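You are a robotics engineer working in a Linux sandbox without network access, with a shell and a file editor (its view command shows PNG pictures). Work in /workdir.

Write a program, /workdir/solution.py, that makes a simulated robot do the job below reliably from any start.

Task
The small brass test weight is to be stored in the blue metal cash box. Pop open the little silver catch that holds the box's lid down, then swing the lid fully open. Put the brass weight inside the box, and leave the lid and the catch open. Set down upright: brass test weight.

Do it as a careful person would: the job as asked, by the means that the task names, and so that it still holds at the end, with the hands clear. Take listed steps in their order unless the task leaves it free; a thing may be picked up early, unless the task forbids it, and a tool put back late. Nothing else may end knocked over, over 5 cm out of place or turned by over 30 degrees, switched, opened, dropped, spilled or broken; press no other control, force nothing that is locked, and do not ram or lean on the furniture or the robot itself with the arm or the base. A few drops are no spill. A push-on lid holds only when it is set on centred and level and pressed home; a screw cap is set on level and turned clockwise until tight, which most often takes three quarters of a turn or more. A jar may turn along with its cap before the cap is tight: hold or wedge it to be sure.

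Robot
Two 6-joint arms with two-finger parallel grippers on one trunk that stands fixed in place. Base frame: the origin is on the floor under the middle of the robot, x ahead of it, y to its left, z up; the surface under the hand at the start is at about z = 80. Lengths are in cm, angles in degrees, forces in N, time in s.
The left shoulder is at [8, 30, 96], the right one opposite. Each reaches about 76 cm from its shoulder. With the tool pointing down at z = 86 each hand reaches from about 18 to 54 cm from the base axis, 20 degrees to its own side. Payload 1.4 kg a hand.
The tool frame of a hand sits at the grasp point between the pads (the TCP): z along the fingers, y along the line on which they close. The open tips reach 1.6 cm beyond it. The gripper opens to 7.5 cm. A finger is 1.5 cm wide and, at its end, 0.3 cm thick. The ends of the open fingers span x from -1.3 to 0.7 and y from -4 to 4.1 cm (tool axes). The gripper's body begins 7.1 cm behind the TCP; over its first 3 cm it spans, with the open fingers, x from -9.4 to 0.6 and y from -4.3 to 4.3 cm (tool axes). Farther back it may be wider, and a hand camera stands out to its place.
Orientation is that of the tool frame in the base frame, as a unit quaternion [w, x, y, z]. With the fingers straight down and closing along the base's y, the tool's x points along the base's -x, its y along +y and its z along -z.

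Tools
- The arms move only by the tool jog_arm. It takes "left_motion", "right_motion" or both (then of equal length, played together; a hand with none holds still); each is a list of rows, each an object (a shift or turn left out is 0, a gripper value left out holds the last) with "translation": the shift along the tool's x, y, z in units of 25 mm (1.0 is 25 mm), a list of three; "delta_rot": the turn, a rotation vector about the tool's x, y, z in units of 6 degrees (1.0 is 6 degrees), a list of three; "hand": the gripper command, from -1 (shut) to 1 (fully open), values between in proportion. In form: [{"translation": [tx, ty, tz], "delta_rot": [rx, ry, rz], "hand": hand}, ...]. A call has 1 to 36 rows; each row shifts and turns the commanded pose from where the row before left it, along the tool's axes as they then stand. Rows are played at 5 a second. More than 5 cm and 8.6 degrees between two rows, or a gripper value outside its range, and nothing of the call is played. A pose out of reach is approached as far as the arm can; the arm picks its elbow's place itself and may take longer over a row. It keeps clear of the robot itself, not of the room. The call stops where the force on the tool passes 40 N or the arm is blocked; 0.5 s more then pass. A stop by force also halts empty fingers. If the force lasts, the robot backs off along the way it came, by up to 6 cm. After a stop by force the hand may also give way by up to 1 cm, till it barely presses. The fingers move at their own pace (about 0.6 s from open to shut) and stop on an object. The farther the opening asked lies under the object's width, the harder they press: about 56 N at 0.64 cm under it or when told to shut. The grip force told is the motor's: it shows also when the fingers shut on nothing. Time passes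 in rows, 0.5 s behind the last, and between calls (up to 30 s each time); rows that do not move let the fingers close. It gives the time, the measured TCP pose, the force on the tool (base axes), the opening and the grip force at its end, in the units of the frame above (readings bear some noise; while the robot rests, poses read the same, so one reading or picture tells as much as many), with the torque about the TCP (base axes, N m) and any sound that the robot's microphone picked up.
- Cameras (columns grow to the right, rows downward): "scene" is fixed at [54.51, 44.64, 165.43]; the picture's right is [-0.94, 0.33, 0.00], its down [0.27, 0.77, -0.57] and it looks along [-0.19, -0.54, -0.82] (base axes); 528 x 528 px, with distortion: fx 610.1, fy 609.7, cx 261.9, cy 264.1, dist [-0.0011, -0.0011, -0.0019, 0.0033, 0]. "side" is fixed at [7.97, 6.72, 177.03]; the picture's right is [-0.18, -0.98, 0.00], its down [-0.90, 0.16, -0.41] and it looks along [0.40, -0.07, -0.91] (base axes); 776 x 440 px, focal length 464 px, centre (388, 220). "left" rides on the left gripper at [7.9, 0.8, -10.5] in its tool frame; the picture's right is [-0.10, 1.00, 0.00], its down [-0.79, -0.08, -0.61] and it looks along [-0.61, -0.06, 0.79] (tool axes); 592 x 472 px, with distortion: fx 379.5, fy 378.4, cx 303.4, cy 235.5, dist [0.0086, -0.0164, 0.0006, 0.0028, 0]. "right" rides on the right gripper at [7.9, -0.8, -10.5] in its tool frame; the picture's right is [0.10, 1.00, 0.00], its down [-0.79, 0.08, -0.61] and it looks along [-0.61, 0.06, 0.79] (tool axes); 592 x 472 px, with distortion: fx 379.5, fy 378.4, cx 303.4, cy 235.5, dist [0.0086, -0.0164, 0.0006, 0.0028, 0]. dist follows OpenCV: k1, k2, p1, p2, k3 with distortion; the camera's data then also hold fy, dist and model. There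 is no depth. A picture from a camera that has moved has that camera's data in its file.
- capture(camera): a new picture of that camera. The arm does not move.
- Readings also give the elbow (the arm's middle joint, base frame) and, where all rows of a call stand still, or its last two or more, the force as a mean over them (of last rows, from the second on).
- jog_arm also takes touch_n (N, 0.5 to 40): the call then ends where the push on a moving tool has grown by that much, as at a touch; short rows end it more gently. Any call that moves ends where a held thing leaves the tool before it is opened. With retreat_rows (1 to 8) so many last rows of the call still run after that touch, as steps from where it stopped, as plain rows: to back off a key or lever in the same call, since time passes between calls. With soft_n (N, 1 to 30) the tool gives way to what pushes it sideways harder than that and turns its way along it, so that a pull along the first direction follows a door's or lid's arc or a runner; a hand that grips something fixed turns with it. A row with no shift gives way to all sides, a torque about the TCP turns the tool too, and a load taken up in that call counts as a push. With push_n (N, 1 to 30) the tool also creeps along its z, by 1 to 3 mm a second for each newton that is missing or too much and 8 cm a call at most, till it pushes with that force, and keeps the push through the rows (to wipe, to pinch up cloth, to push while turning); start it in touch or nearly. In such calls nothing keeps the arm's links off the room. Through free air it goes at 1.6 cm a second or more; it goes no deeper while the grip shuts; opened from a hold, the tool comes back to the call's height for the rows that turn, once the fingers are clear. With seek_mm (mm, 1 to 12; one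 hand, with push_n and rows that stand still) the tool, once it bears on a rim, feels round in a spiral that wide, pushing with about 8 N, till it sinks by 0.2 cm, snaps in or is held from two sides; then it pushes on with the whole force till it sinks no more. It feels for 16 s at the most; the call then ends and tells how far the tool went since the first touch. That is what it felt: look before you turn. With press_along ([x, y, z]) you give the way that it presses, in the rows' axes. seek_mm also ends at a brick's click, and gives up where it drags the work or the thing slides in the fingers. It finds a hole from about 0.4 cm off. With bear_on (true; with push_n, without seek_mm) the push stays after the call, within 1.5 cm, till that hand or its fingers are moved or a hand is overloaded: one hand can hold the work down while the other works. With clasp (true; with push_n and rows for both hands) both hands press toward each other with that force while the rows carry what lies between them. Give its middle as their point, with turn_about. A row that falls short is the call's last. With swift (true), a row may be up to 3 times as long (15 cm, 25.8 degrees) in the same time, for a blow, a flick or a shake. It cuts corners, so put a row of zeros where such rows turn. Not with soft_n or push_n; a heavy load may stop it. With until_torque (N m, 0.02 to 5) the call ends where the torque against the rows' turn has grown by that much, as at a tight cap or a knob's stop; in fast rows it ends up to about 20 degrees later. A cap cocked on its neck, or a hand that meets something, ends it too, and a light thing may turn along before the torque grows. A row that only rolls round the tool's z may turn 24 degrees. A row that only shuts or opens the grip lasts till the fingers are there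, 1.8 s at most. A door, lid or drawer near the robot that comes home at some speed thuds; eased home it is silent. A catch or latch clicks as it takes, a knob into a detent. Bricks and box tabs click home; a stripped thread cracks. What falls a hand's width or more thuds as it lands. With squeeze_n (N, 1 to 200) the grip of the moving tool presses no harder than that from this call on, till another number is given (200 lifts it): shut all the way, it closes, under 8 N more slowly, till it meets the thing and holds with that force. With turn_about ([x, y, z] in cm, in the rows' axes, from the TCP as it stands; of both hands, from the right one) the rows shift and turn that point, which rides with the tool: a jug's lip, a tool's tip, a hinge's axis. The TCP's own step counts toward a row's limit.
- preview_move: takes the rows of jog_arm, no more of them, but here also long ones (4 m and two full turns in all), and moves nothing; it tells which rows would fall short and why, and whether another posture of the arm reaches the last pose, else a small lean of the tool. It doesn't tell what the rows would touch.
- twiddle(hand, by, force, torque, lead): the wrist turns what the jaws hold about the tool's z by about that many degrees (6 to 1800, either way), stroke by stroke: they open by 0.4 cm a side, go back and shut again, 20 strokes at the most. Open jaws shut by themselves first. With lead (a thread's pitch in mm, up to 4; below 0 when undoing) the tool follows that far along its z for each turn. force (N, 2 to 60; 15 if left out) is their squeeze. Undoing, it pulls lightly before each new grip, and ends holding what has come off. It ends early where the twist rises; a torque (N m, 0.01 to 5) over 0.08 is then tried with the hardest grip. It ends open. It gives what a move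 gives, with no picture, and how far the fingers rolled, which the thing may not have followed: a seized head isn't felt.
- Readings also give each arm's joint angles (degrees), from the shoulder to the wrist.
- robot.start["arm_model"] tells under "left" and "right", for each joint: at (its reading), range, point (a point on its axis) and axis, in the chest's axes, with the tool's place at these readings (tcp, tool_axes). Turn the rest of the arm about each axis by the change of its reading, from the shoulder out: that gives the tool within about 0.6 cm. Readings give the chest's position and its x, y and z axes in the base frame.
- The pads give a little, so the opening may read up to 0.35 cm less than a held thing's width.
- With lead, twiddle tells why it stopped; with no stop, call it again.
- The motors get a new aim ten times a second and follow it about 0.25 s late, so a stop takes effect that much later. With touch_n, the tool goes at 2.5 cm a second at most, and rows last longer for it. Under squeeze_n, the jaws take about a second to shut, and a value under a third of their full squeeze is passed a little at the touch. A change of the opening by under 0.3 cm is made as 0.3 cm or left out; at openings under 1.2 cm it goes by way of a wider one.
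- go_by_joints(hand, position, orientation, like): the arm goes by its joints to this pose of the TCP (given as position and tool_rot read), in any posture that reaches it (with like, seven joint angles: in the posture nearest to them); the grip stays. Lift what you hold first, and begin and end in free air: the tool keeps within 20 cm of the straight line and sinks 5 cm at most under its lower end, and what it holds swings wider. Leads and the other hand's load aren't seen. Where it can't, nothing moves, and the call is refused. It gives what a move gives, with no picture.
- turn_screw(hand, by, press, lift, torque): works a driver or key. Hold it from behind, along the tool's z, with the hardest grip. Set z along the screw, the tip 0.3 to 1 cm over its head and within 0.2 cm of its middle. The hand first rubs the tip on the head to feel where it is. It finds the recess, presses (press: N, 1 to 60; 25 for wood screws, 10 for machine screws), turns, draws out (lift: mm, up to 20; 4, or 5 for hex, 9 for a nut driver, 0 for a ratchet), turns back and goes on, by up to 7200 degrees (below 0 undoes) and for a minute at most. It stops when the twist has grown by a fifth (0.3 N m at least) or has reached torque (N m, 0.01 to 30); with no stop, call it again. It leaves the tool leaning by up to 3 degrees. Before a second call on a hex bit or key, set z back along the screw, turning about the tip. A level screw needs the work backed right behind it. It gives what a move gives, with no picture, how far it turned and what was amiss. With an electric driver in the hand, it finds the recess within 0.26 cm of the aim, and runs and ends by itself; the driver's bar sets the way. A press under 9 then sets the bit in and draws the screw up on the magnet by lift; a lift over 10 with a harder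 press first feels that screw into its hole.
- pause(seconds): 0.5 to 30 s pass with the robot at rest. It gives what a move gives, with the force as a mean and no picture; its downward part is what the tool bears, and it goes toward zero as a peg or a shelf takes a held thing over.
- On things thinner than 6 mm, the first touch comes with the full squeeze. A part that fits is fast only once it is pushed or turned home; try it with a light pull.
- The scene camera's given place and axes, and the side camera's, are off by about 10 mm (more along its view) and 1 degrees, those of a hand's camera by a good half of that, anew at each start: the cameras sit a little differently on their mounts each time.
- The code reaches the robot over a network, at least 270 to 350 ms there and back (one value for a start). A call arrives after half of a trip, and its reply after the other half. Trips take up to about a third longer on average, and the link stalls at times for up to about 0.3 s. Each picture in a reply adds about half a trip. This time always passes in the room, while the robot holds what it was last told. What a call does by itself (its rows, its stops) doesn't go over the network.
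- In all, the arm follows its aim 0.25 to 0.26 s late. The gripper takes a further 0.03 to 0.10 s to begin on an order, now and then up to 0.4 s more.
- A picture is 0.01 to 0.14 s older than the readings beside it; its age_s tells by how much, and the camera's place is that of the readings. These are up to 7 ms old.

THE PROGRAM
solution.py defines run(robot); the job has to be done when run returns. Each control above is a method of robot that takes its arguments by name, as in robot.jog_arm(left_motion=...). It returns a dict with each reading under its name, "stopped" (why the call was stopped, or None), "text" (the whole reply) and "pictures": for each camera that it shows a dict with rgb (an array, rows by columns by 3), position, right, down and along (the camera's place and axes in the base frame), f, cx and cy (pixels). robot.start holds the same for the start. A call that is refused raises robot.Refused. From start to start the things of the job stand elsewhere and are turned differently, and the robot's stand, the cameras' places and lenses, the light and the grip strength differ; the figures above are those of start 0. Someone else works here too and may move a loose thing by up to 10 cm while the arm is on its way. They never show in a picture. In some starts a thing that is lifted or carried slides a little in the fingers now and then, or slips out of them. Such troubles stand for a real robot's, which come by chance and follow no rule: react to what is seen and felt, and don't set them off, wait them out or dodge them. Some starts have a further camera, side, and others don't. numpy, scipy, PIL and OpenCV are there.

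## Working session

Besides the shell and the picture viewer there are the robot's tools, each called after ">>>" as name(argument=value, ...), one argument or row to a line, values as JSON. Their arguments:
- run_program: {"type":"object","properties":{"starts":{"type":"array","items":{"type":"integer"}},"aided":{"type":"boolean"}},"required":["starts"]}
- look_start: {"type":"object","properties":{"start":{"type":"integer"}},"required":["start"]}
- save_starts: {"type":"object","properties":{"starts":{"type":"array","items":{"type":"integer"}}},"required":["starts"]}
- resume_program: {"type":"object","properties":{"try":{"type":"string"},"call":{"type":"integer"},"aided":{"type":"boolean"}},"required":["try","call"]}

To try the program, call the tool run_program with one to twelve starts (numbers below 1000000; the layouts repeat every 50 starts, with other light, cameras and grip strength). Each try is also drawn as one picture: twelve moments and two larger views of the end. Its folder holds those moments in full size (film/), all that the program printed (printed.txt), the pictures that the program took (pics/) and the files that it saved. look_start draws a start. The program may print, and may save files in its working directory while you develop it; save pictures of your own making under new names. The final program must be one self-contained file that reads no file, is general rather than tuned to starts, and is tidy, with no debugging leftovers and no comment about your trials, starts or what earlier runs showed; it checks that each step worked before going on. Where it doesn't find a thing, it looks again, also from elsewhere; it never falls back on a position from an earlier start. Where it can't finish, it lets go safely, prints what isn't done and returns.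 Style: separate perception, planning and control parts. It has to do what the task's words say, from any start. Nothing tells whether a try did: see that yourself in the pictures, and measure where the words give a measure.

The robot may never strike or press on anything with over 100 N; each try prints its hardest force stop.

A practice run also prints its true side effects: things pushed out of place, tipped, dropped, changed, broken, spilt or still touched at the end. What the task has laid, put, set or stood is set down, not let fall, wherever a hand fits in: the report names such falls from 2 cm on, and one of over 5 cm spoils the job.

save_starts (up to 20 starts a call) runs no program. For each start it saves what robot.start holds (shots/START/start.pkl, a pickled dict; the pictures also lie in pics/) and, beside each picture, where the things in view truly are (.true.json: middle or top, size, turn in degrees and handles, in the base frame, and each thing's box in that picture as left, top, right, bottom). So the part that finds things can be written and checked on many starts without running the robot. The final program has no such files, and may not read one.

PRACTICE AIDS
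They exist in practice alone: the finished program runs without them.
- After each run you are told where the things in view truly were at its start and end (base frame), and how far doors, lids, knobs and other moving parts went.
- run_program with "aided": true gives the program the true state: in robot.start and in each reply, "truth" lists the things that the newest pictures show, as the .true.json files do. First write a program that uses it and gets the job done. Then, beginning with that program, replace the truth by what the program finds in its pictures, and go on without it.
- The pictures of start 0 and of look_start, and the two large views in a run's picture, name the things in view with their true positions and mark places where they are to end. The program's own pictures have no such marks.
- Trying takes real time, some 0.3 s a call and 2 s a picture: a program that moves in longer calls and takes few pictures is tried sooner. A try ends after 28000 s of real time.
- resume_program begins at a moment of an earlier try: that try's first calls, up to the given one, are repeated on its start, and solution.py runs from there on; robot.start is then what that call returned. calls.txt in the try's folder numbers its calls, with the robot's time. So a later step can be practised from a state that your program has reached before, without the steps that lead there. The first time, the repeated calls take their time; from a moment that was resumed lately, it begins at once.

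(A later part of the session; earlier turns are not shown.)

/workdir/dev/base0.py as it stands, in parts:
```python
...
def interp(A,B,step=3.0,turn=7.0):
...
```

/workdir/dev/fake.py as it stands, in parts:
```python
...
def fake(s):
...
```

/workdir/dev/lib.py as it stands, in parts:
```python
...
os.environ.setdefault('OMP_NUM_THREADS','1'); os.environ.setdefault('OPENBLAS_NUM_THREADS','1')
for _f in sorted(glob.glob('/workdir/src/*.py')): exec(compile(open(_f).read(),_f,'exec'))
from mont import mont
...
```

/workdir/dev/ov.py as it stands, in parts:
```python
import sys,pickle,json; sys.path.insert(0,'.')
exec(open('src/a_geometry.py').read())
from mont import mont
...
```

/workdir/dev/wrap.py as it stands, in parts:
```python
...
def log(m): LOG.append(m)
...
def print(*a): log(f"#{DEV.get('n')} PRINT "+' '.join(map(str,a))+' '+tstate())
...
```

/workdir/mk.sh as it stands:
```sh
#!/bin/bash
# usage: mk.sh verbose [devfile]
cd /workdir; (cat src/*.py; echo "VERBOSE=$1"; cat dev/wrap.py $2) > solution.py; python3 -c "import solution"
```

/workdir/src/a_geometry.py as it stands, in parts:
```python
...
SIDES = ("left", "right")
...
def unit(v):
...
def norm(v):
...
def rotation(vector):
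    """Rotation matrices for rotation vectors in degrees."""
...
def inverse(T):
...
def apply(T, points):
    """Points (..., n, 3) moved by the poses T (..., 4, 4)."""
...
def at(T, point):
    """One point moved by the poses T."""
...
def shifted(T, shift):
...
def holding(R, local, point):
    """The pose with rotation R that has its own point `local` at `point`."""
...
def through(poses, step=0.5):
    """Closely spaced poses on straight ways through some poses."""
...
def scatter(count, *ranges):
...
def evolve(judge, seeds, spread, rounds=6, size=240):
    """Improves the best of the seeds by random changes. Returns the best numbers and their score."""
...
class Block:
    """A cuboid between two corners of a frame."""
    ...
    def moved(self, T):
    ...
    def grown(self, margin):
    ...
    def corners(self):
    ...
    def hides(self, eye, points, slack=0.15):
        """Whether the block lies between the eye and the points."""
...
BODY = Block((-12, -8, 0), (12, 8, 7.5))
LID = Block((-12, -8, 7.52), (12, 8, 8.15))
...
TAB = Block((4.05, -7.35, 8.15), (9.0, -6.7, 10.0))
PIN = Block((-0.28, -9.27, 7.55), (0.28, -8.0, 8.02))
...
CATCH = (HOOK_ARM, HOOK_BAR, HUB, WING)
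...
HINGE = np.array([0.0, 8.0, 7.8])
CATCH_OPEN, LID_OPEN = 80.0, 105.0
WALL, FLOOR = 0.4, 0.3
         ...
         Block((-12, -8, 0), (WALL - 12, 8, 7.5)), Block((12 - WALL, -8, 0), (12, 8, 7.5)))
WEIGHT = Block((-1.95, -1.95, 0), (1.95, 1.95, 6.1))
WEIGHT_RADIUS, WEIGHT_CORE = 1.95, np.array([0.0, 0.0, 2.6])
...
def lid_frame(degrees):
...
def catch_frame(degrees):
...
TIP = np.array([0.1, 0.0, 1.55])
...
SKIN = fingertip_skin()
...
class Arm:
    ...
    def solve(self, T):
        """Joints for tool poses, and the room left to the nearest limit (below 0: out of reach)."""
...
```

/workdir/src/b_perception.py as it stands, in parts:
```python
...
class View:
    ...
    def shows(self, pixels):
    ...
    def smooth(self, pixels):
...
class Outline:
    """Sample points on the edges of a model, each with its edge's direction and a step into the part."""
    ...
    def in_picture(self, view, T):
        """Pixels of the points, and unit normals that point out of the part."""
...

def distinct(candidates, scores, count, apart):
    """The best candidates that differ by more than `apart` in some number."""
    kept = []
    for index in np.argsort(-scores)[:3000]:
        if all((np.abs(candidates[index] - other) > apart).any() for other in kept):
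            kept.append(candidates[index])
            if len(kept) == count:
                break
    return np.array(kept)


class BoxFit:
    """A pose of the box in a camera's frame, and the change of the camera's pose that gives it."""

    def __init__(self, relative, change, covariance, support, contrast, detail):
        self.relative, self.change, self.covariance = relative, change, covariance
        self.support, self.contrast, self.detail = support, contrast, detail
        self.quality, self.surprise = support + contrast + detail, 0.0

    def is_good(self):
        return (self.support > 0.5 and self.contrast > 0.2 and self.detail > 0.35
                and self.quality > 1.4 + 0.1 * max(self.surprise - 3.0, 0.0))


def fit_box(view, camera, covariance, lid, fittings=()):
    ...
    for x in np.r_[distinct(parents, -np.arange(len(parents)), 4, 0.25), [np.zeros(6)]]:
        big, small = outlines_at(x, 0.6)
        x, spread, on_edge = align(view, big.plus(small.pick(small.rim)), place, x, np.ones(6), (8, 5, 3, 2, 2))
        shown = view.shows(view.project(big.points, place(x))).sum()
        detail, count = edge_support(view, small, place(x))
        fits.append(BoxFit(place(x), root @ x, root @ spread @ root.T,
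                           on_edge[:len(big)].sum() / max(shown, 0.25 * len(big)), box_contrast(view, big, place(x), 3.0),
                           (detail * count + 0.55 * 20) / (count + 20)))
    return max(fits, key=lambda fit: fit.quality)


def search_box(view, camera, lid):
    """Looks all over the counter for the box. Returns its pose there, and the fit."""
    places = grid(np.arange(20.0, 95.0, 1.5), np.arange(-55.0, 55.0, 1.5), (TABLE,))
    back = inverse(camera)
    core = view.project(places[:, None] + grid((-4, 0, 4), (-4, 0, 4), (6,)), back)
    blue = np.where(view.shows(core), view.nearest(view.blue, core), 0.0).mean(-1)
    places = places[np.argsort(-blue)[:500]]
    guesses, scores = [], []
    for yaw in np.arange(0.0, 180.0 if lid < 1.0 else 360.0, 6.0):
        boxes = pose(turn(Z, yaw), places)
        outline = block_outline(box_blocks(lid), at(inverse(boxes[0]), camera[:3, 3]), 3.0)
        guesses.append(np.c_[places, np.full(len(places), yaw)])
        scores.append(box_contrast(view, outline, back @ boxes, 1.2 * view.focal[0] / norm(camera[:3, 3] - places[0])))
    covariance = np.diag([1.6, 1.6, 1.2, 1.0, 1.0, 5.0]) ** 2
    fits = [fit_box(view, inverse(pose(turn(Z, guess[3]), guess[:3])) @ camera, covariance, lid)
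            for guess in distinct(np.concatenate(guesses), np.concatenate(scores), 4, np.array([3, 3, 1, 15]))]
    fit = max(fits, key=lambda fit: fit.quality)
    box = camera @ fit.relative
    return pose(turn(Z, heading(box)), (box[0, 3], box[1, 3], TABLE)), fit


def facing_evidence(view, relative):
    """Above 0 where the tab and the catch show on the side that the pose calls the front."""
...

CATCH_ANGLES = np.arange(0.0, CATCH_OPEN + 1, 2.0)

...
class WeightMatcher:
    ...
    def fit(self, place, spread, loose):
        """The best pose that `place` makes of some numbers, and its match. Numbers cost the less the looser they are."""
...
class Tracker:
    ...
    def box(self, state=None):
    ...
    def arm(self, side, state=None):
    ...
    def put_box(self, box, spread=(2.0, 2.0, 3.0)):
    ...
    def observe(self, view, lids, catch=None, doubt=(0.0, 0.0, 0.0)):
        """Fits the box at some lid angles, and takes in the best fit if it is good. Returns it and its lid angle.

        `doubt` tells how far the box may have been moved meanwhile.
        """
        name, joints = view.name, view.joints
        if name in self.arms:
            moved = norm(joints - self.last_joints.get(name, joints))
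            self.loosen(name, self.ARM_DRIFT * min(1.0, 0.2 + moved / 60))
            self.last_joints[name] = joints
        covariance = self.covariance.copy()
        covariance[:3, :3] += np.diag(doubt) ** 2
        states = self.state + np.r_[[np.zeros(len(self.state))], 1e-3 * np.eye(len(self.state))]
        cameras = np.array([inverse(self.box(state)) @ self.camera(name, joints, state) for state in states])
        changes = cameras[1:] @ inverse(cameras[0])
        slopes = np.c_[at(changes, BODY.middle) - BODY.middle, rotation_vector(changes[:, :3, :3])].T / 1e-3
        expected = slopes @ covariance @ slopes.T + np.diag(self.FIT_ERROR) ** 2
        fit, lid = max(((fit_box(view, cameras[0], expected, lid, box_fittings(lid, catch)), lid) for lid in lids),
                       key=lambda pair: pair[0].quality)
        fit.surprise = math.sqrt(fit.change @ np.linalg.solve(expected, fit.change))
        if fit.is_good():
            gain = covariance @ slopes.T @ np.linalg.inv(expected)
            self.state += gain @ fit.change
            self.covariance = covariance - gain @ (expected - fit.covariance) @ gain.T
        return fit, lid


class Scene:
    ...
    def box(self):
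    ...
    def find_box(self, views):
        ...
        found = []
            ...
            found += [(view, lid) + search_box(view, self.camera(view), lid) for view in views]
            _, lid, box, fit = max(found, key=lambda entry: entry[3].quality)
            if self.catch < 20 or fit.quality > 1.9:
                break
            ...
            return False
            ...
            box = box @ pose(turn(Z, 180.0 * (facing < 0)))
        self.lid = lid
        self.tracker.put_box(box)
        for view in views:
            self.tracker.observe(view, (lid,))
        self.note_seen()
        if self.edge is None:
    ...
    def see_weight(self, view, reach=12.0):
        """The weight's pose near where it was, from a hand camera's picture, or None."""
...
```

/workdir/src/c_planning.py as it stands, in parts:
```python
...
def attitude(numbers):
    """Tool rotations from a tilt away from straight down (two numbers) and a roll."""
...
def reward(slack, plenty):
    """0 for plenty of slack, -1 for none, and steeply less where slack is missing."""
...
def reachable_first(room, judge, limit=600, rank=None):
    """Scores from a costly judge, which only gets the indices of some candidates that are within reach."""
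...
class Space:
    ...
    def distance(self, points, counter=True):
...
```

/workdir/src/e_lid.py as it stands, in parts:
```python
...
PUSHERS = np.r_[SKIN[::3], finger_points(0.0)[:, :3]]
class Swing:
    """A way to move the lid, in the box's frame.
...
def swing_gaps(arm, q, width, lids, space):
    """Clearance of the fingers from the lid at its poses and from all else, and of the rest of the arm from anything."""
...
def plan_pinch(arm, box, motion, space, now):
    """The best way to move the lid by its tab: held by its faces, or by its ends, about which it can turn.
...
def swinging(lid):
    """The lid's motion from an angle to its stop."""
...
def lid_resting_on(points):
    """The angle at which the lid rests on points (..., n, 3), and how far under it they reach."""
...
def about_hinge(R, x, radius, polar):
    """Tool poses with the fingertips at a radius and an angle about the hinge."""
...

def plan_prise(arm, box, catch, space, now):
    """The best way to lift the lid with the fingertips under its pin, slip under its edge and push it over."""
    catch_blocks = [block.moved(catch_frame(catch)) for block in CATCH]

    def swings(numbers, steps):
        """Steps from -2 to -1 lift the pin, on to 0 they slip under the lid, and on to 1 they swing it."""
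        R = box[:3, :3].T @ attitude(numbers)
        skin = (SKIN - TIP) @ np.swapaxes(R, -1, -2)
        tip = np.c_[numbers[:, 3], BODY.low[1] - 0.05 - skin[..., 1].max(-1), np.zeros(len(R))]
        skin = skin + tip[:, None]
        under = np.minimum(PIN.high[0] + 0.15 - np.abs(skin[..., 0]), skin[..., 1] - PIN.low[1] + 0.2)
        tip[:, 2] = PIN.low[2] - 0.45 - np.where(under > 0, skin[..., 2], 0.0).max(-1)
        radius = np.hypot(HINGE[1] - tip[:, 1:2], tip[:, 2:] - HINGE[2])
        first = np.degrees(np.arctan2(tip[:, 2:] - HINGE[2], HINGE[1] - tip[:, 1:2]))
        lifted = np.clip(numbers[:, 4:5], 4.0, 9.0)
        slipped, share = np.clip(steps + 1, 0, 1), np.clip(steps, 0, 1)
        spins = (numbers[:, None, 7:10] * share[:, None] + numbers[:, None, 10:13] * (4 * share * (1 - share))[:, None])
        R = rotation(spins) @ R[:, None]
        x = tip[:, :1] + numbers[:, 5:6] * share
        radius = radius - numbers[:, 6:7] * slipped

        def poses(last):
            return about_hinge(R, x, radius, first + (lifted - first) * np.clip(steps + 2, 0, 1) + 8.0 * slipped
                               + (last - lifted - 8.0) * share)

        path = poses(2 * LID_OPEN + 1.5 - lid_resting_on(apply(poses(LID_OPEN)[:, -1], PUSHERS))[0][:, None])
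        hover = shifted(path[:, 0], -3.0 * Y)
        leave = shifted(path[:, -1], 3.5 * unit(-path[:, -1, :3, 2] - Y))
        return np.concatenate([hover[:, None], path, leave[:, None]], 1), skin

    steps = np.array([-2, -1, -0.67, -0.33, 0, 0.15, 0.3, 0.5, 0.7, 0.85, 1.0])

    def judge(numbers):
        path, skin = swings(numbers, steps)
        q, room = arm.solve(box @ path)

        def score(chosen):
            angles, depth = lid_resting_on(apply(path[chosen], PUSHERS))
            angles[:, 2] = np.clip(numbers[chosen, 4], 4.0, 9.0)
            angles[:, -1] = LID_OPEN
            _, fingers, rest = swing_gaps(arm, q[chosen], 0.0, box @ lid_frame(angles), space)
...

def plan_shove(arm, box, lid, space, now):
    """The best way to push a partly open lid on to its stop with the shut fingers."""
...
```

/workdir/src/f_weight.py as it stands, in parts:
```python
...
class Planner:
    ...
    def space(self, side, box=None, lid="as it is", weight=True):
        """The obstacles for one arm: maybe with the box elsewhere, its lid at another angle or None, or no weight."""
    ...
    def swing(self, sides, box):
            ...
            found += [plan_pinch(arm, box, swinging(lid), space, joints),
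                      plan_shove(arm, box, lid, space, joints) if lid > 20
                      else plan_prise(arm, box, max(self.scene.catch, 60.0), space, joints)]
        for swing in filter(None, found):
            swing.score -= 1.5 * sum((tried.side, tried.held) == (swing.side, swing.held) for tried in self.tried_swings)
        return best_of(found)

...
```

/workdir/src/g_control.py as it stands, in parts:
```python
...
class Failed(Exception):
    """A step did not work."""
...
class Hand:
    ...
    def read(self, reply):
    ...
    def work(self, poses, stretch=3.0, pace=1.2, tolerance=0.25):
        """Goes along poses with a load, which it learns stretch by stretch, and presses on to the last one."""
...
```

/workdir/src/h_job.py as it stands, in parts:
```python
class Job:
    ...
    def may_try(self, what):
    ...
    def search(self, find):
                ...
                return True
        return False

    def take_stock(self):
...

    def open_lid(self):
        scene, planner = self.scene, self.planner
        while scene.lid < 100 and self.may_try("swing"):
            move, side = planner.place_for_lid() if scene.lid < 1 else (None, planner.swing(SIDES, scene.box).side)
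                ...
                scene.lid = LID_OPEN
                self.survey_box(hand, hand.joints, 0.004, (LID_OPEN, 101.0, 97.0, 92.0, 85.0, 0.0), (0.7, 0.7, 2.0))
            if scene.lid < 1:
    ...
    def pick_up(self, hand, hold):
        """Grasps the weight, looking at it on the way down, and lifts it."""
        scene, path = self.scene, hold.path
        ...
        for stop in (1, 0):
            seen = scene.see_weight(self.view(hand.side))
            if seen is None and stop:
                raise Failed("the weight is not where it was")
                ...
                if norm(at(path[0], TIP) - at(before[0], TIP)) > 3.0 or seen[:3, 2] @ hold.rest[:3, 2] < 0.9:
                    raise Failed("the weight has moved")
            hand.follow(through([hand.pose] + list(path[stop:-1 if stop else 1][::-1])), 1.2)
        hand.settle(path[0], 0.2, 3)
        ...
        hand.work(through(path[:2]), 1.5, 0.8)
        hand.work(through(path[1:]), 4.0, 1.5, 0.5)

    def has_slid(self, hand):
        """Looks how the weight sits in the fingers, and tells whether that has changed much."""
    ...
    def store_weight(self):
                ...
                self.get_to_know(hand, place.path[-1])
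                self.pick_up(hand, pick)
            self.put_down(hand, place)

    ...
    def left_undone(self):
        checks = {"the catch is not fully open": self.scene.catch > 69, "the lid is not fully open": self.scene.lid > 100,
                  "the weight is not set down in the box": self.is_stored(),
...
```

View /workdir/v/a.png

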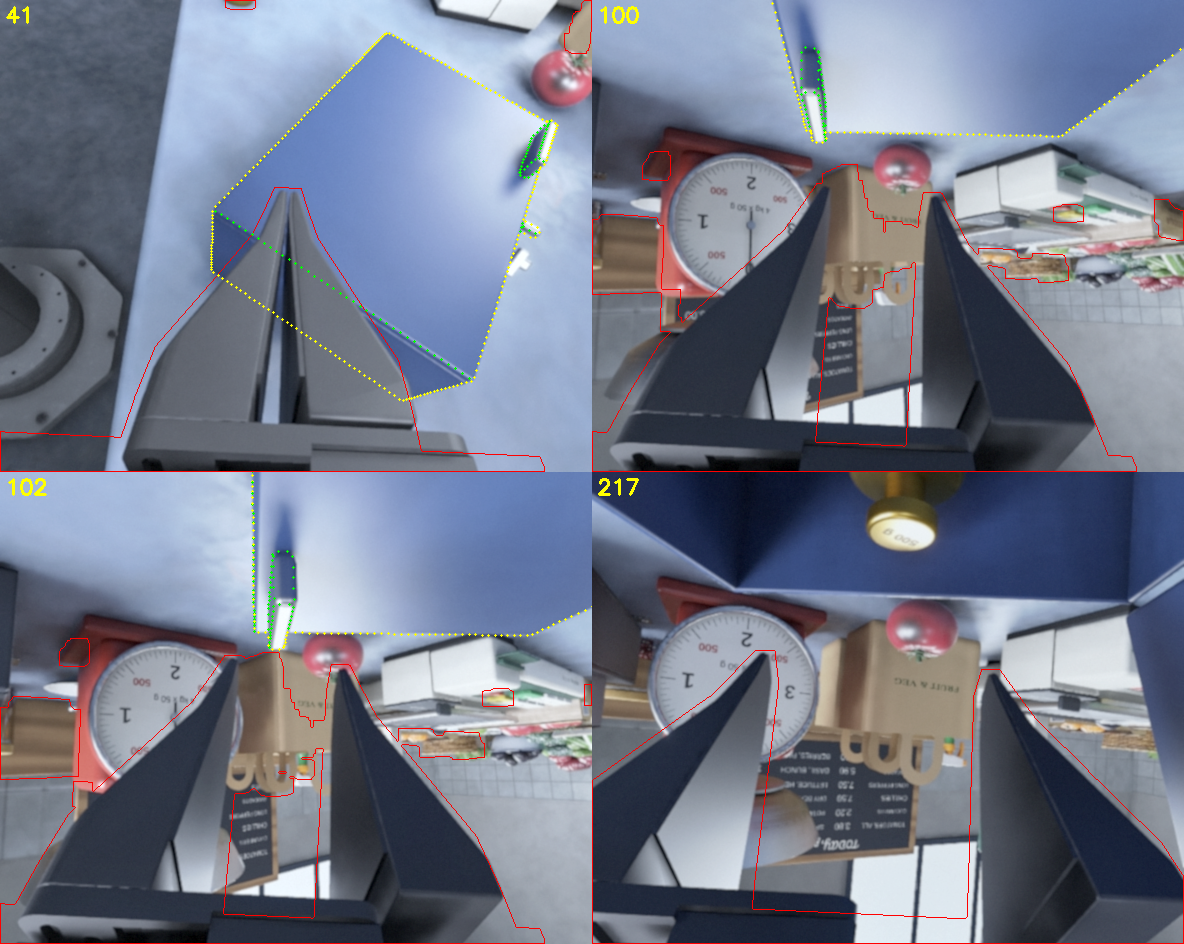

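```bash
cd /workdir; cat > dev/ed.py <<'E'
def sub(path, a, b, n=1):
    path='/workdir/src/'+{'a':'a_geometry','b':'b_perception','c':'c_planning','d':'d_catch','e':'e_lid','f':'f_weight','g':'g_control','h':'h_job'}[path]+'.py'
    s=open(path).read(); assert s.count(a)>=1,(path,a); open(path,'w').write(s.replace(a,b,n))
def between(path, a, b, new):
    path='/workdir/src/'+{'a':'a_geometry','b':'b_perception','c':'c_planning','d':'d_catch','e':'e_lid','f':'f_weight','g':'g_control','h':'h_job'}[path]+'.py'
    s=open(path).read(); i=s.index(a); j=s.index(b,i+1); open(path,'w').write(s[:i]+new+s[j:])
E
cd dev; python3 - <<'E'
from ed import *
sub('b','''def distinct(''','''def lid_agreement(view, relative, lid):
    """Above 0 where the creases inside the box show if its lid is open, and do not show if it is shut."""
    rows = []
    for a, b in itertools.combinations(INSIDE.corners(), 2):
        if (a != b).sum() == 1 and min(a[2], b[2]) == FLOOR:
            rows += [(point, unit(b - a), INSIDE.middle - a) for point in np.linspace(a, b, round(2 * norm(b - a)))]
    creases, eye = Outline(*np.moveaxis(np.array(rows), 1, 0), None), inverse(relative)[:3, 3]
    pixels, normals = creases.in_picture(view, relative)
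    opening = Block((-10.8, -6.8, 7.7), (10.8, 6.8, 7.9))
    cover = LID.moved(lid_frame(lid)) if lid > 0 else TAB
    shown = view.shows(pixels) & opening.hides(eye, creases.points) & ~cover.grown(0.5).hides(eye, creases.points)
    if not shown.any():
        return 0.0
    a, b, c, d = (view.smooth(pixels[shown] + step * normals[shown]).mean(-1) for step in (-7.5, -2.5, 2.5, 7.5))
    hollow = np.clip(np.abs(c - b - (d - c + b - a) / 2) / 0.1, 0, 1).mean()
    return (hollow - 0.4) * min(1.0, shown.sum() / 50) * (1 if lid > 0 else -1)


def distinct(''')
sub('a','''WEIGHT = Block(''','''INSIDE = Block((WALL - 12, WALL - 8, FLOOR), (12 - WALL, 8 - WALL, 7.5))
WEIGHT = Block(''')
sub('b','''    """A pose of the box in a camera's frame, and the change of the camera's pose that gives it."""
''','''    """A pose of the box in a camera's frame, and the change of the camera's pose that gives it.

    `quality` rates the pose; `merit` also rates the lid's angle that was assumed.
    """
''')
sub('b','''        self.quality, self.surprise = support + contrast + detail, 0.0
''','''        self.quality = self.merit = support + contrast + detail
        self.surprise = 0.0
''')
sub('b','''    return max(fits, key=lambda fit: fit.quality)


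def search_box''','''    fit = max(fits, key=lambda fit: fit.quality)
    fit.merit += lid_agreement(view, fit.relative, lid)
    return fit


def search_box''')
sub('b','''                       key=lambda pair: pair[0].quality)
        fit.surprise''','''                       key=lambda pair: pair[0].merit)
        fit.surprise''')
sub('b','''key=lambda entry: entry[3].quality)
            if self.catch < 20 or fit.quality > 1.9:''','''key=lambda entry: entry[3].merit)
            if self.catch < 20 or fit.merit > 2.2:''')
sub('b','''        self.lid = lid
        self.tracker.put_box(box)
        for view in views:
            self.tracker.observe(view, (lid,))
''','''        lids = LID_ANGLES if self.touched_at is not None and self.catch >= 20 else (lid,)
        self.tracker.put_box(box)
        self.lid = max((self.tracker.observe(view, lids) for view in views), key=lambda pair: pair[0].merit)[1]
''')
sub('b','''CATCH_ANGLES = np''','''LID_ANGLES = (LID_OPEN, 100.0, 95.0, 89.0, 80.0, 68.0, 55.0, 42.0, 28.0, 14.0, 0.0)
CATCH_ANGLES = np''')
sub('h','''(LID_OPEN, 101.0, 97.0, 92.0, 85.0, 0.0), (0.7''','''LID_ANGLES, (0.7''')
sub('h','''while scene.lid < 100 and self.may_try("swing"):''','''while not self.is_lid_open() and self.may_try("swing"):''')
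sub('h','''    def open_lid(self):''','''    def is_lid_open(self):
        return self.scene.lid >= (LID_OPEN if len(self.planner.tried_swings) < 3 else 100.0)

    def open_lid(self):''')
sub('h','''self.scene.lid > 100,''','''self.is_lid_open(),''')
between('e','def plan_prise(','def plan_shove(','''def plan_prise(arm, box, catch, space, now):
    """The best way to swing the lid with the fingertips under its pin.

    They slip on under the lid itself only when it is steep: earlier, their friction would drag the box along.
    """
    catch_blocks = [block.moved(catch_frame(catch)) for block in CATCH]

    def swings(numbers, shares):
        R = box[:3, :3].T @ attitude(numbers)
        skin = (SKIN - TIP) @ np.swapaxes(R, -1, -2)
        tip = np.c_[numbers[:, 3], BODY.low[1] - 0.05 - skin[..., 1].max(-1), np.zeros(len(R))]
        skin = skin + tip[:, None]
        under = np.minimum(PIN.high[0] + 0.15 - np.abs(skin[..., 0]), skin[..., 1] - PIN.low[1] + 0.2)
        tip[:, 2] = PIN.low[2] - 0.45 - np.where(under > 0, skin[..., 2], 0.0).max(-1)
        first = np.degrees(np.arctan2(tip[:, 2:] - HINGE[2], HINGE[1] - tip[:, 1:2]))
        radius = (np.hypot(HINGE[1] - tip[:, 1:2], tip[:, 2:] - HINGE[2])
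                  - np.interp(shares, (0.05, 0.4, 0.75), (0.0, 0.15, 1.0)) * numbers[:, 4:5])
        spins = numbers[:, None, 5:8] * shares[:, None] + numbers[:, None, 8:11] * (4 * shares * (1 - shares))[:, None]
        R = rotation(spins) @ R[:, None]

        def poses(last):
            return about_hinge(R, tip[:, :1], radius, first + (last - first) * shares)

        path = poses(2 * LID_OPEN + 2.0 - lid_resting_on(apply(poses(LID_OPEN)[:, -1], PUSHERS))[0][:, None])
        hover = shifted(path[:, 0], -3.0 * Y)
        leave = shifted(path[:, -1], 3.5 * unit(-path[:, -1, :3, 2] - Y))
        return np.concatenate([hover[:, None], path, leave[:, None]], 1), skin

    shares = np.array([0.0, 0.1, 0.25, 0.4, 0.6, 0.75, 0.88, 1.0])

    def judge(numbers):
        path, skin = swings(numbers, shares)
        q, room = arm.solve(box @ path)

        def score(chosen):
            angles, depth = lid_resting_on(apply(path[chosen], PUSHERS))
            angles = np.maximum(angles, LID_OPEN * np.r_[0.0, shares, 1.0])
            _, fingers, rest = swing_gaps(arm, q[chosen], 0.0, box @ lid_frame(angles), space)
            near = apply(path[chosen, :2], SKIN)
            beside = np.min([block.distance(near) for block in catch_blocks], 0).min((-1, -2))
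            overlap = np.min([np.minimum(0.9 - np.abs(skin[chosen, :, 0] + shift), skin[chosen, :, 1] - PIN.low[1]).max(-1)
                              for shift in (-0.7, 0.7)], 0)
            slope = np.degrees(np.arcsin(-path[chosen, 1, 2, 2]))
            return (2 * reward(room[chosen].min(-1) - 1.5, 8.0) + 2 * reward(rest.min(-1) - 0.7, 1.8)
                    + reward(fingers[:, 3:].min(-1), 0.6) + 2 * reward(beside + 0.2, 0.7) + 2 * reward(overlap - 0.3, 0.55)
                    + 2 * reward(depth[:, 6:-1].min(-1) - 1.0, 1.0) - (np.maximum(slope - 5, 0) / 20) ** 2
                    - 0.004 * norm(numbers[chosen, 5:]) - 0.1 * numbers[chosen, 4] - 0.001 * norm(q[chosen, 0] - now))
        return reachable_first(room.min(-1) - 1.5, score, 400)

    turns = scatter(120000, (-100, 100), (-100, 100), (-180, 180))
    R = attitude(turns)
    turns = turns[(np.abs(R[:, 2, 2] + 0.25) < 0.3) & (R[:, :, 2] @ box[:3, 1] > -0.1) & (np.abs(R[:, 2, 1]) > 0.6)]
    turns = turns[arm.solve(holding(attitude(turns), TIP, at(box, (0, -8.5, 6.5))))[1] > 1.5][:1200]
    if not len(turns):
        return None
    seeds = np.c_[turns, scatter(len(turns), (-0.5, 0.8), (2, 3), *[(-25, 25)] * 3, *[(-4, 4)] * 3)]
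    numbers, score = evolve(judge, seeds, np.array([6, 6, 10, 0.3, 0.3] + [10] * 3 + [5] * 3), rounds=12, size=110)
    path = swings(numbers[None], np.linspace(0, 1, 55))[0][0]
    return Swing(arm.side, score, path[0], [path[1:7], path[6:-1]], path[-1])


''')
sub('f','''            swing.score -= 1.5 * sum((tried.side, tried.held) == (swing.side, swing.held) for tried in self.tried_swings)
''','''            again = sum((tried.side, tried.held) == (swing.side, swing.held) for tried in self.tried_swings)
            swing.score -= 1.5 * again if lid < 1 else 1.5 * (swing.held > 0)
''')
sub('f','''plan_shove(arm, box, lid, space, joints) if lid > 20''','''plan_shove(arm, box, lid, space, joints) if lid > 10''')
sub('h','''        """Grasps the weight, looking at it on the way down, and lifts it."""''','''        """Grasps the weight, looking at it on the way down, and lifts it. Returns False if it is seen to have moved."""''')
sub('h','''                    raise Failed("the weight has moved")
''','''                    return False
''')
sub('h','''        hand.work(through(path[1:]), 4.0, 1.5, 0.5)
''','''        hand.work(through(path[1:]), 4.0, 1.5, 0.5)
        return True
''')
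sub('h','''                self.pick_up(hand, pick)
''','''                if not self.pick_up(hand, pick):
                    continue
''')
sub('h','''        seen = scene.see_weight(self.view(hand.side))
        if seen is None or seen[2, 2] < 0.5:''','''        seen = scene.see_weight(self.view(hand.side))
        if seen is None or seen[2, 2] < 0.5 or norm((seen - scene.weight)[:3, 3]) > 1.5:''')
E
cat > o5.py <<'E'
from fake import *
for s in map(int,sys.argv[1:]):
    j=fake(s);sc=j.scene;sc.catch=78;P=j.planner;out=f'{s}'
    for side in SIDES:
        h=j.hands[side];sp=P.space(side,sc.box,None)
        p=plan_prise(h.arm,sc.box,78.,sp,h.joints);q=plan_pinch(h.arm,sc.box,swinging(0.),sp,h.joints)
        out+=f' | {side[0]} pinch{q.score:6.1f}'+(f' prise{p.score:5.1f} z{p.legs[0][0][:3,2]} end z{p.legs[1][-1][:3,2]} tip{at(p.legs[1][-1],TIP)}' if p and p.score>-30 else '')
    print(out,flush=True)
E
(python3 o5.py 0 1 2 3 4 6 7 13 > /tmp/a.txt 2>&1 &  python3 o5.py 15 17 20 23 26 28 32 35 37 > /tmp/b.txt 2>&1; wait); cat /tmp/a.txt /tmp/b.txt
```

```text
0 | l pinch  -4.4 prise -1.0 z[-0.34  0.89 -0.29] end z[-0.26  0.95 -0.16] tip[-0.15 11.57 21.25] | r pinch  -3.8 prise -0.9 z[ 0.46  0.86 -0.23] end z[ 0.4   0.91 -0.14] tip[ 0.38 11.67 21.65]
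1 | l pinch  -1.1 prise -0.8 z[ 0.72  0.68 -0.13] end z[ 0.64  0.77 -0.07] tip[ 0.42 11.58 21.84] | r pinch  -6.6 prise -0.5 z[ 0.21  0.97 -0.14] end z[ 0.26  0.95 -0.16] tip[-0.02 11.75 21.68]
2 | l pinch  -4.4 prise -1.1 z[ 0.7   0.65 -0.3 ] end z[ 0.69  0.72 -0.06] tip[ 0.39 11.42 21.55] | r pinch  -1.6 prise -1.6 z[ 0.25  0.92 -0.29] end z[-0.15  0.85 -0.51] tip[ 0.05 11.67 21.36]
3 | l pinch  -4.5 prise -0.7 z[ 0.51  0.82 -0.23] end z[ 0.48  0.85 -0.23] tip[ 0.64 11.68 21.82] | r pinch  -3.8 prise -0.6 z[ 0.44  0.88 -0.19] end z[ 0.37  0.89 -0.26] tip[ 0.6  11.71 21.68]
4 | l pinch -44.3 | r pinch-1003.5 prise -0.5 z[ 0.29  0.95 -0.08] end z[ 0.33  0.94 -0.11] tip[ 0.13 11.58 21.21]
6 | l pinch -81.3 prise -0.5 z[ 0.3   0.95 -0.11] end z[ 0.33  0.94 -0.01] tip[ 0.06 11.68 21.52] | r pinch -55.3 prise -0.5 z[ 0.27  0.95 -0.15] end z[ 0.36  0.92 -0.14] tip[ 0.07 11.85 22.18]
7 | l pinch  -4.9 prise -1.5 z[ 0.9   0.32 -0.29] end z[ 0.87  0.37 -0.33] tip[ 0.54 11.36 21.77] | r pinch  -5.8 prise -0.5 z[-0.22  0.96 -0.18] end z[-0.21  0.95 -0.23] tip[-0.07 11.63 21.23]
13 | l pinch  -0.6 prise -2.3 z[ 0.9   0.14 -0.42] end z[ 0.71  0.22 -0.67] tip[ 0.46 11.3  21.55] | r pinch  -5.9 prise -0.5 z[ 0.27  0.96 -0.11] end z[ 0.29  0.95 -0.13] tip[ 0.41 11.79 21.78]
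15 | l pinch -41.3 prise -0.5 z[ 0.44  0.89 -0.11] end z[ 0.42  0.91 -0.06] tip[ 0.58 11.7  21.77] | r pinch  -5.1 prise -0.7 z[ 0.48  0.85 -0.2 ] end z[ 0.4   0.91 -0.05] tip[ 0.97 11.76 21.87]
17 | l pinch-1027.4 prise -0.8 z[-0.31  0.94 -0.13] end z[-0.15  0.98  0.14] tip[-0.01 10.95 19.45] | r pinch  -2.5 prise -0.4 z[-0.24  0.96 -0.12] end z[-0.23  0.97 -0.09] tip[ 0.05 11.69 21.57]
20 | l pinch  -4.9 prise -0.7 z[-0.49  0.85 -0.19] end z[-0.43  0.89 -0.18] tip[-0.41 11.57 21.68] | r pinch  -4.5 prise -0.5 z[ 0.2   0.96 -0.18] end z[ 0.18  0.96 -0.22] tip[-0.01 11.81 21.62]
23 | l pinch  -6.5 prise -1.3 z[-0.59  0.75 -0.29] end z[-0.48  0.85 -0.23] tip[-0.1  11.47 21.18] | r pinch  -0.9 prise -2.0 z[-0.92  0.19 -0.34] end z[-0.81  0.38 -0.46] tip[-0.47 11.36 21.73]
26 | l pinch-1025.5 | r pinch  -5.0 prise -0.6 z[ 0.46  0.87 -0.17] end z[ 0.42  0.91 -0.07] tip[ 0.13 11.65 21.71]
28 | l pinch  -9.6 prise -1.5 z[ 0.88  0.32 -0.35] end z[ 0.72  0.67 -0.18] tip[ 0.54 11.38 21.42] | r pinch  -2.3 prise -1.4 z[ 0.24  0.9  -0.36] end z[ 0.24  0.89 -0.37] tip[-0.04 11.74 21.69]
32 | l pinch -31.9 | r pinch -19.3 prise -0.5 z[ 0.3   0.94 -0.17] end z[ 0.3   0.94 -0.18] tip[ 0.01 11.71 21.6 ]
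35 | l pinch -17.5 prise -0.5 z[ 0.24  0.96 -0.12] end z[ 0.15  0.99 -0.03] tip[-0.   11.85 21.77] | r pinch  -0.5 prise -0.4 z[-0.3   0.95 -0.12] end z[-0.26  0.96 -0.1 ] tip[ 0.01 11.74 21.75]
37 | l pinch  -5.6 prise -0.5 z[ 0.25  0.96 -0.12] end z[ 0.26  0.96 -0.1 ] tip[ 0.01 11.79 21.76] | r pinch  -4.5 prise -0.5 z[ 0.52  0.85 -0.13] end z[ 0.43  0.89 -0.13] tip[ 0.64 11.69 21.78]
```

```bash
cd /workdir; ./mk.sh 2; cat > lg.sh <<'E'
#!/bin/bash
# usage: lg.sh run [pattern to drop]
for d in /workdir/runs/$1_start${2:-*}; do echo "== $(basename $d)"; grep -v " play " $d/log.txt | grep -v "see_box . ok\|  weight s[ci]\|exp 0 seen 0\|place_for.* stay" | sed 's/ tip\[.*//; s/,83.0\/0\]/]/; s/^#//' | cut -c1-150; done
E
chmod +x lg.sh
```

```text
(no output)
```

>>> run_program(
  starts=[4,7,26,2],
  aided=true,
)

```text
start 4: the program ran to its end; ended at 283 s after 151 calls; force stops 0; side effects: none; picture: runs/014_start4/film.png
truly, at the start (base frame, cm): float box catch middle [64.8, -6.4, 85.5], turned to 0.0 degrees (shut 0.0, open 80.0); float box lid middle [63.6, 2.3, 87.9], turned to -0.0 degrees (shut 0.0, open 105.0); brass test weight middle [54.6, 33.2, 83.0], turned -60.0 degrees; float box middle [63.4, 2.5, 83.7], turned 11.0 degrees; print key middle [76.5, 43.0, 85.8], slid to -0.0 (shut 0.0, open 0.4); scale power switch middle [78.8, 35.8, 85.8], turned to -9.0 degrees (shut 9.0, open -9.0); label printer middle [79.6, 27.1, 83.6], turned -90.0 degrees; onion key middle [76.5, 49.4, 85.8], slid to -0.0 (shut 0.0, open 0.4); tare key middle [80.9, 44.0, 85.8], slid to -0.0 (shut 0.0, open 0.4); lime key middle [76.5, 54.0, 85.8], slid to -0.0 (shut 0.0, open 0.4); label roll lid middle [84.5, 27.1, 87.6], turned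 to -0.0 degrees (shut 0.0, open 105.0)
truly, at the end (base frame, cm): float box catch middle [64.4, -6.2, 84.7], turned to 80.0 degrees (shut 0.0, open 80.0); float box lid middle [61.7, 12.8, 95.8], turned to 105.0 degrees (shut 0.0, open 105.0); brass test weight middle [60.1, 1.3, 83.3], turned -97.0 degrees; float box top [63.4, 2.7, 80.3], turned 11.0 degrees
truly, parts that move: float box catch turns from 0 (shut) to 80 (open) degrees: 0 at the start, 0 to 80 on the way, 80 at the end; float box lid turns from 0 (shut) to 105 (open) degrees: -0 at the start, -0 to 105 on the way, 105 at the end; print key slides from 0 (shut) to 4 (open) mm: -0 at the start, -0 to -0 on the way, -0 at the end; scale power switch turns from 9 (shut) to -9 (open) degrees: -9 at the start, -9 to -9 on the way, -9 at the end; onion key slides from 0 (shut) to 4 (open) mm: -0 at the start, -0 to -0 on the way, -0 at the end; tare key slides from 0 (shut) to 4 (open) mm: -0 at the start, -0 to -0 on the way, -0 at the end; lime key slides from 0 (shut) to 4 (open) mm: -0 at the start, -0 to -0 on the way, -0 at the end; label roll lid turns from 0 (shut) to 105 (open) degrees: -0 at the start, -0 to -0 on the way, -0 at the end

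start 7: the program ran to its end; ended at 266 s after 154 calls; force stops 0; side effects: none; picture: runs/014_start7/film.png
truly, at the start (base frame, cm): float box catch middle [46.5, -23.7, 85.5], turned to 0.0 degrees (shut 0.0, open 80.0); float box lid middle [52.1, -17.0, 87.9], turned to -0.0 degrees (shut 0.0, open 105.0); brass test weight middle [42.8, 17.9, 83.0], turned -161.0 degrees; float box middle [52.1, -16.7, 83.7], turned -37.0 degrees; print key middle [76.5, 38.0, 85.8], slid to -0.0 (shut 0.0, open 0.4); scale power switch middle [78.8, 30.8, 85.8], turned to -9.0 degrees (shut 9.0, open -9.0); onion key middle [76.5, 44.4, 85.8], slid to -0.0 (shut 0.0, open 0.4); label printer middle [79.6, 22.1, 83.6], turned -90.0 degrees; tare key middle [80.9, 39.0, 85.8], slid to -0.0 (shut 0.0, open 0.4); chilli key middle [80.9, 44.4, 85.8], slid to -0.0 (shut 0.0, open 0.4)
truly, at the end (base frame, cm): float box catch middle [46.2, -23.2, 84.7], turned to 80.0 degrees (shut 0.0, open 80.0); float box lid middle [58.6, -8.5, 95.8], turned to 105.0 degrees (shut 0.0, open 105.0); brass test weight middle [53.6, -15.6, 83.3], turned 176.0 degrees; float box top [52.3, -16.4, 80.3], turned -37.0 degrees; float box middle [52.3, -16.4, 83.7], turned -37.0 degrees
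truly, parts that move: float box catch turns from 0 (shut) to 80 (open) degrees: 0 at the start, 0 to 80 on the way, 80 at the end; float box lid turns from 0 (shut) to 105 (open) degrees: -0 at the start, -0 to 105 on the way, 105 at the end; print key slides from 0 (shut) to 4 (open) mm: -0 at the start, -0 to -0 on the way, -0 at the end; scale power switch turns from 9 (shut) to -9 (open) degrees: -9 at the start, -9 to -9 on the way, -9 at the end; onion key slides from 0 (shut) to 4 (open) mm: -0 at the start, -0 to -0 on the way, -0 at the end; tare key slides from 0 (shut) to 4 (open) mm: -0 at the start, -0 to -0 on the way, -0 at the end; chilli key slides from 0 (shut) to 4 (open) mm: -0 at the start, -0 to -0 on the way, -0 at the end; label roll lid turns from 0 (shut) to 105 (open) degrees: -0 at the start, -0 to -0 on the way, -0 at the end

start 26: the program ran to its end; ended at 249 s after 155 calls; force stops 0; side effects: none; picture: runs/014_start26/film.png
truly, at the start (base frame, cm): float box catch middle [59.4, -24.4, 85.5], turned to 0.0 degrees (shut 0.0, open 80.0); float box lid middle [58.9, -15.6, 87.9], turned to -0.0 degrees (shut 0.0, open 105.0); brass test weight middle [42.8, 16.7, 83.0], turned -33.0 degrees; float box middle [58.7, -15.4, 83.7], turned 6.0 degrees; print key middle [71.5, 33.0, 85.8], slid to -0.0 (shut 0.0, open 0.4); scale power switch middle [73.8, 25.8, 85.8], turned to -9.0 degrees (shut 9.0, open -9.0); label printer middle [74.6, 17.1, 83.6], turned -90.0 degrees; label roll lid middle [79.5, 17.1, 87.6], turned to -0.0 degrees (shut 0.0, open 105.0)
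truly, at the end (base frame, cm): float box catch middle [58.9, -24.3, 84.7], turned to 80.0 degrees (shut 0.0, open 80.0); float box lid middle [57.8, -5.2, 95.8], turned to 105.0 degrees (shut 0.0, open 105.0); brass test weight middle [57.6, -16.2, 83.3], turned -8.0 degrees; float box top [58.7, -15.3, 80.3], turned 6.0 degrees; float box middle [58.7, -15.3, 83.7], turned 6.0 degrees
truly, parts that move: float box catch turns from 0 (shut) to 80 (open) degrees: 0 at the start, 0 to 80 on the way, 80 at the end; float box lid turns from 0 (shut) to 105 (open) degrees: -0 at the start, -0 to 105 on the way, 105 at the end; print key slides from 0 (shut) to 4 (open) mm: -0 at the start, -0 to -0 on the way, -0 at the end; scale power switch turns from 9 (shut) to -9 (open) degrees: -9 at the start, -9 to -9 on the way, -9 at the end; label roll lid turns from 0 (shut) to 105 (open) degrees: -0 at the start, -0 to -0 on the way, -0 at the end; onion key slides from 0 (shut) to 4 (open) mm: -0 at the start, -0 to -0 on the way, -0 at the end; lime key slides from 0 (shut) to 4 (open) mm: -0 at the start, -0 to -0 on the way, -0 at the end; dial scale needle turns from -45 (shut) to 390 (open) degrees: 0.2 at the start, 0.2 to 0.2 on the way, 0.2 at the end

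start 2: the program ran to its end; ended at 268 s after 145 calls; force stops 0; side effects: none; picture: runs/014_start2/film.png
truly, at the start (base frame, cm): float box catch middle [33.7, -7.1, 85.5], turned to 0.0 degrees (shut 0.0, open 80.0); float box lid middle [41.8, -10.3, 87.9], turned to -0.0 degrees (shut 0.0, open 105.0); brass test weight middle [54.4, 11.5, 83.0], turned 96.0 degrees; float box middle [42.1, -10.2, 83.7], turned -108.0 degrees; print key middle [66.5, 38.0, 85.8], slid to -0.0 (shut 0.0, open 0.4); scale power switch middle [68.8, 30.8, 85.8], turned to -9.0 degrees (shut 9.0, open -9.0); label printer middle [69.6, 22.1, 83.6], turned -90.0 degrees; avocado key middle [66.5, 53.6, 85.8], slid to -0.0 (shut 0.0, open 0.4); label roll lid middle [74.5, 22.1, 87.6], turned to -0.0 degrees (shut 0.0, open 105.0); tomato key middle [70.9, 53.6, 85.8], slid to -0.0 (shut 0.0, open 0.4); price scale middle [79.8, 42.0, 96.7], turned -90.0 degrees; bruised tomato middle [75.5, 4.8, 83.0], turned -90.0 degrees
truly, at the end (base frame, cm): float box catch middle [35.3, -6.5, 84.7], turned to 80.0 degrees (shut 0.0, open 80.0); float box lid middle [53.0, -13.9, 95.8], turned to 105.0 degrees (shut 0.0, open 105.0); brass test weight middle [42.8, -9.0, 83.3], turned 66.0 degrees; float box top [43.5, -10.2, 80.3], turned -110.0 degrees; float box middle [43.5, -10.2, 83.7], turned -110.0 degrees; print key middle [66.5, 38.0, 85.8], slid to -0.0 (shut 0.0, open 0.4); scale power switch middle [68.8, 30.8, 85.8], turned to -9.0 degrees (shut 9.0, open -9.0)
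truly, parts that move: float box catch turns from 0 (shut) to 80 (open) degrees: 0 at the start, 0 to 80 on the way, 80 at the end; float box lid turns from 0 (shut) to 105 (open) degrees: -0 at the start, -0 to 105 on the way, 105 at the end; print key slides from 0 (shut) to 4 (open) mm: -0 at the start, -0 to -0 on the way, -0 at the end; scale power switch turns from 9 (shut) to -9 (open) degrees: -9 at the start, -9 to -9 on the way, -9 at the end; avocado key slides from 0 (shut) to 4 (open) mm: -0 at the start, -0 to -0 on the way, -0 at the end; label roll lid turns from 0 (shut) to 105 (open) degrees: -0 at the start, -0 to -0 on the way, -0 at the end; tomato key slides from 0 (shut) to 4 (open) mm: -0 at the start, -0 to -0 on the way, -0 at the end; tare key slides from 0 (shut) to 4 (open) mm: -0 at the start, -0 to -0 on the way, -0 at the end
```

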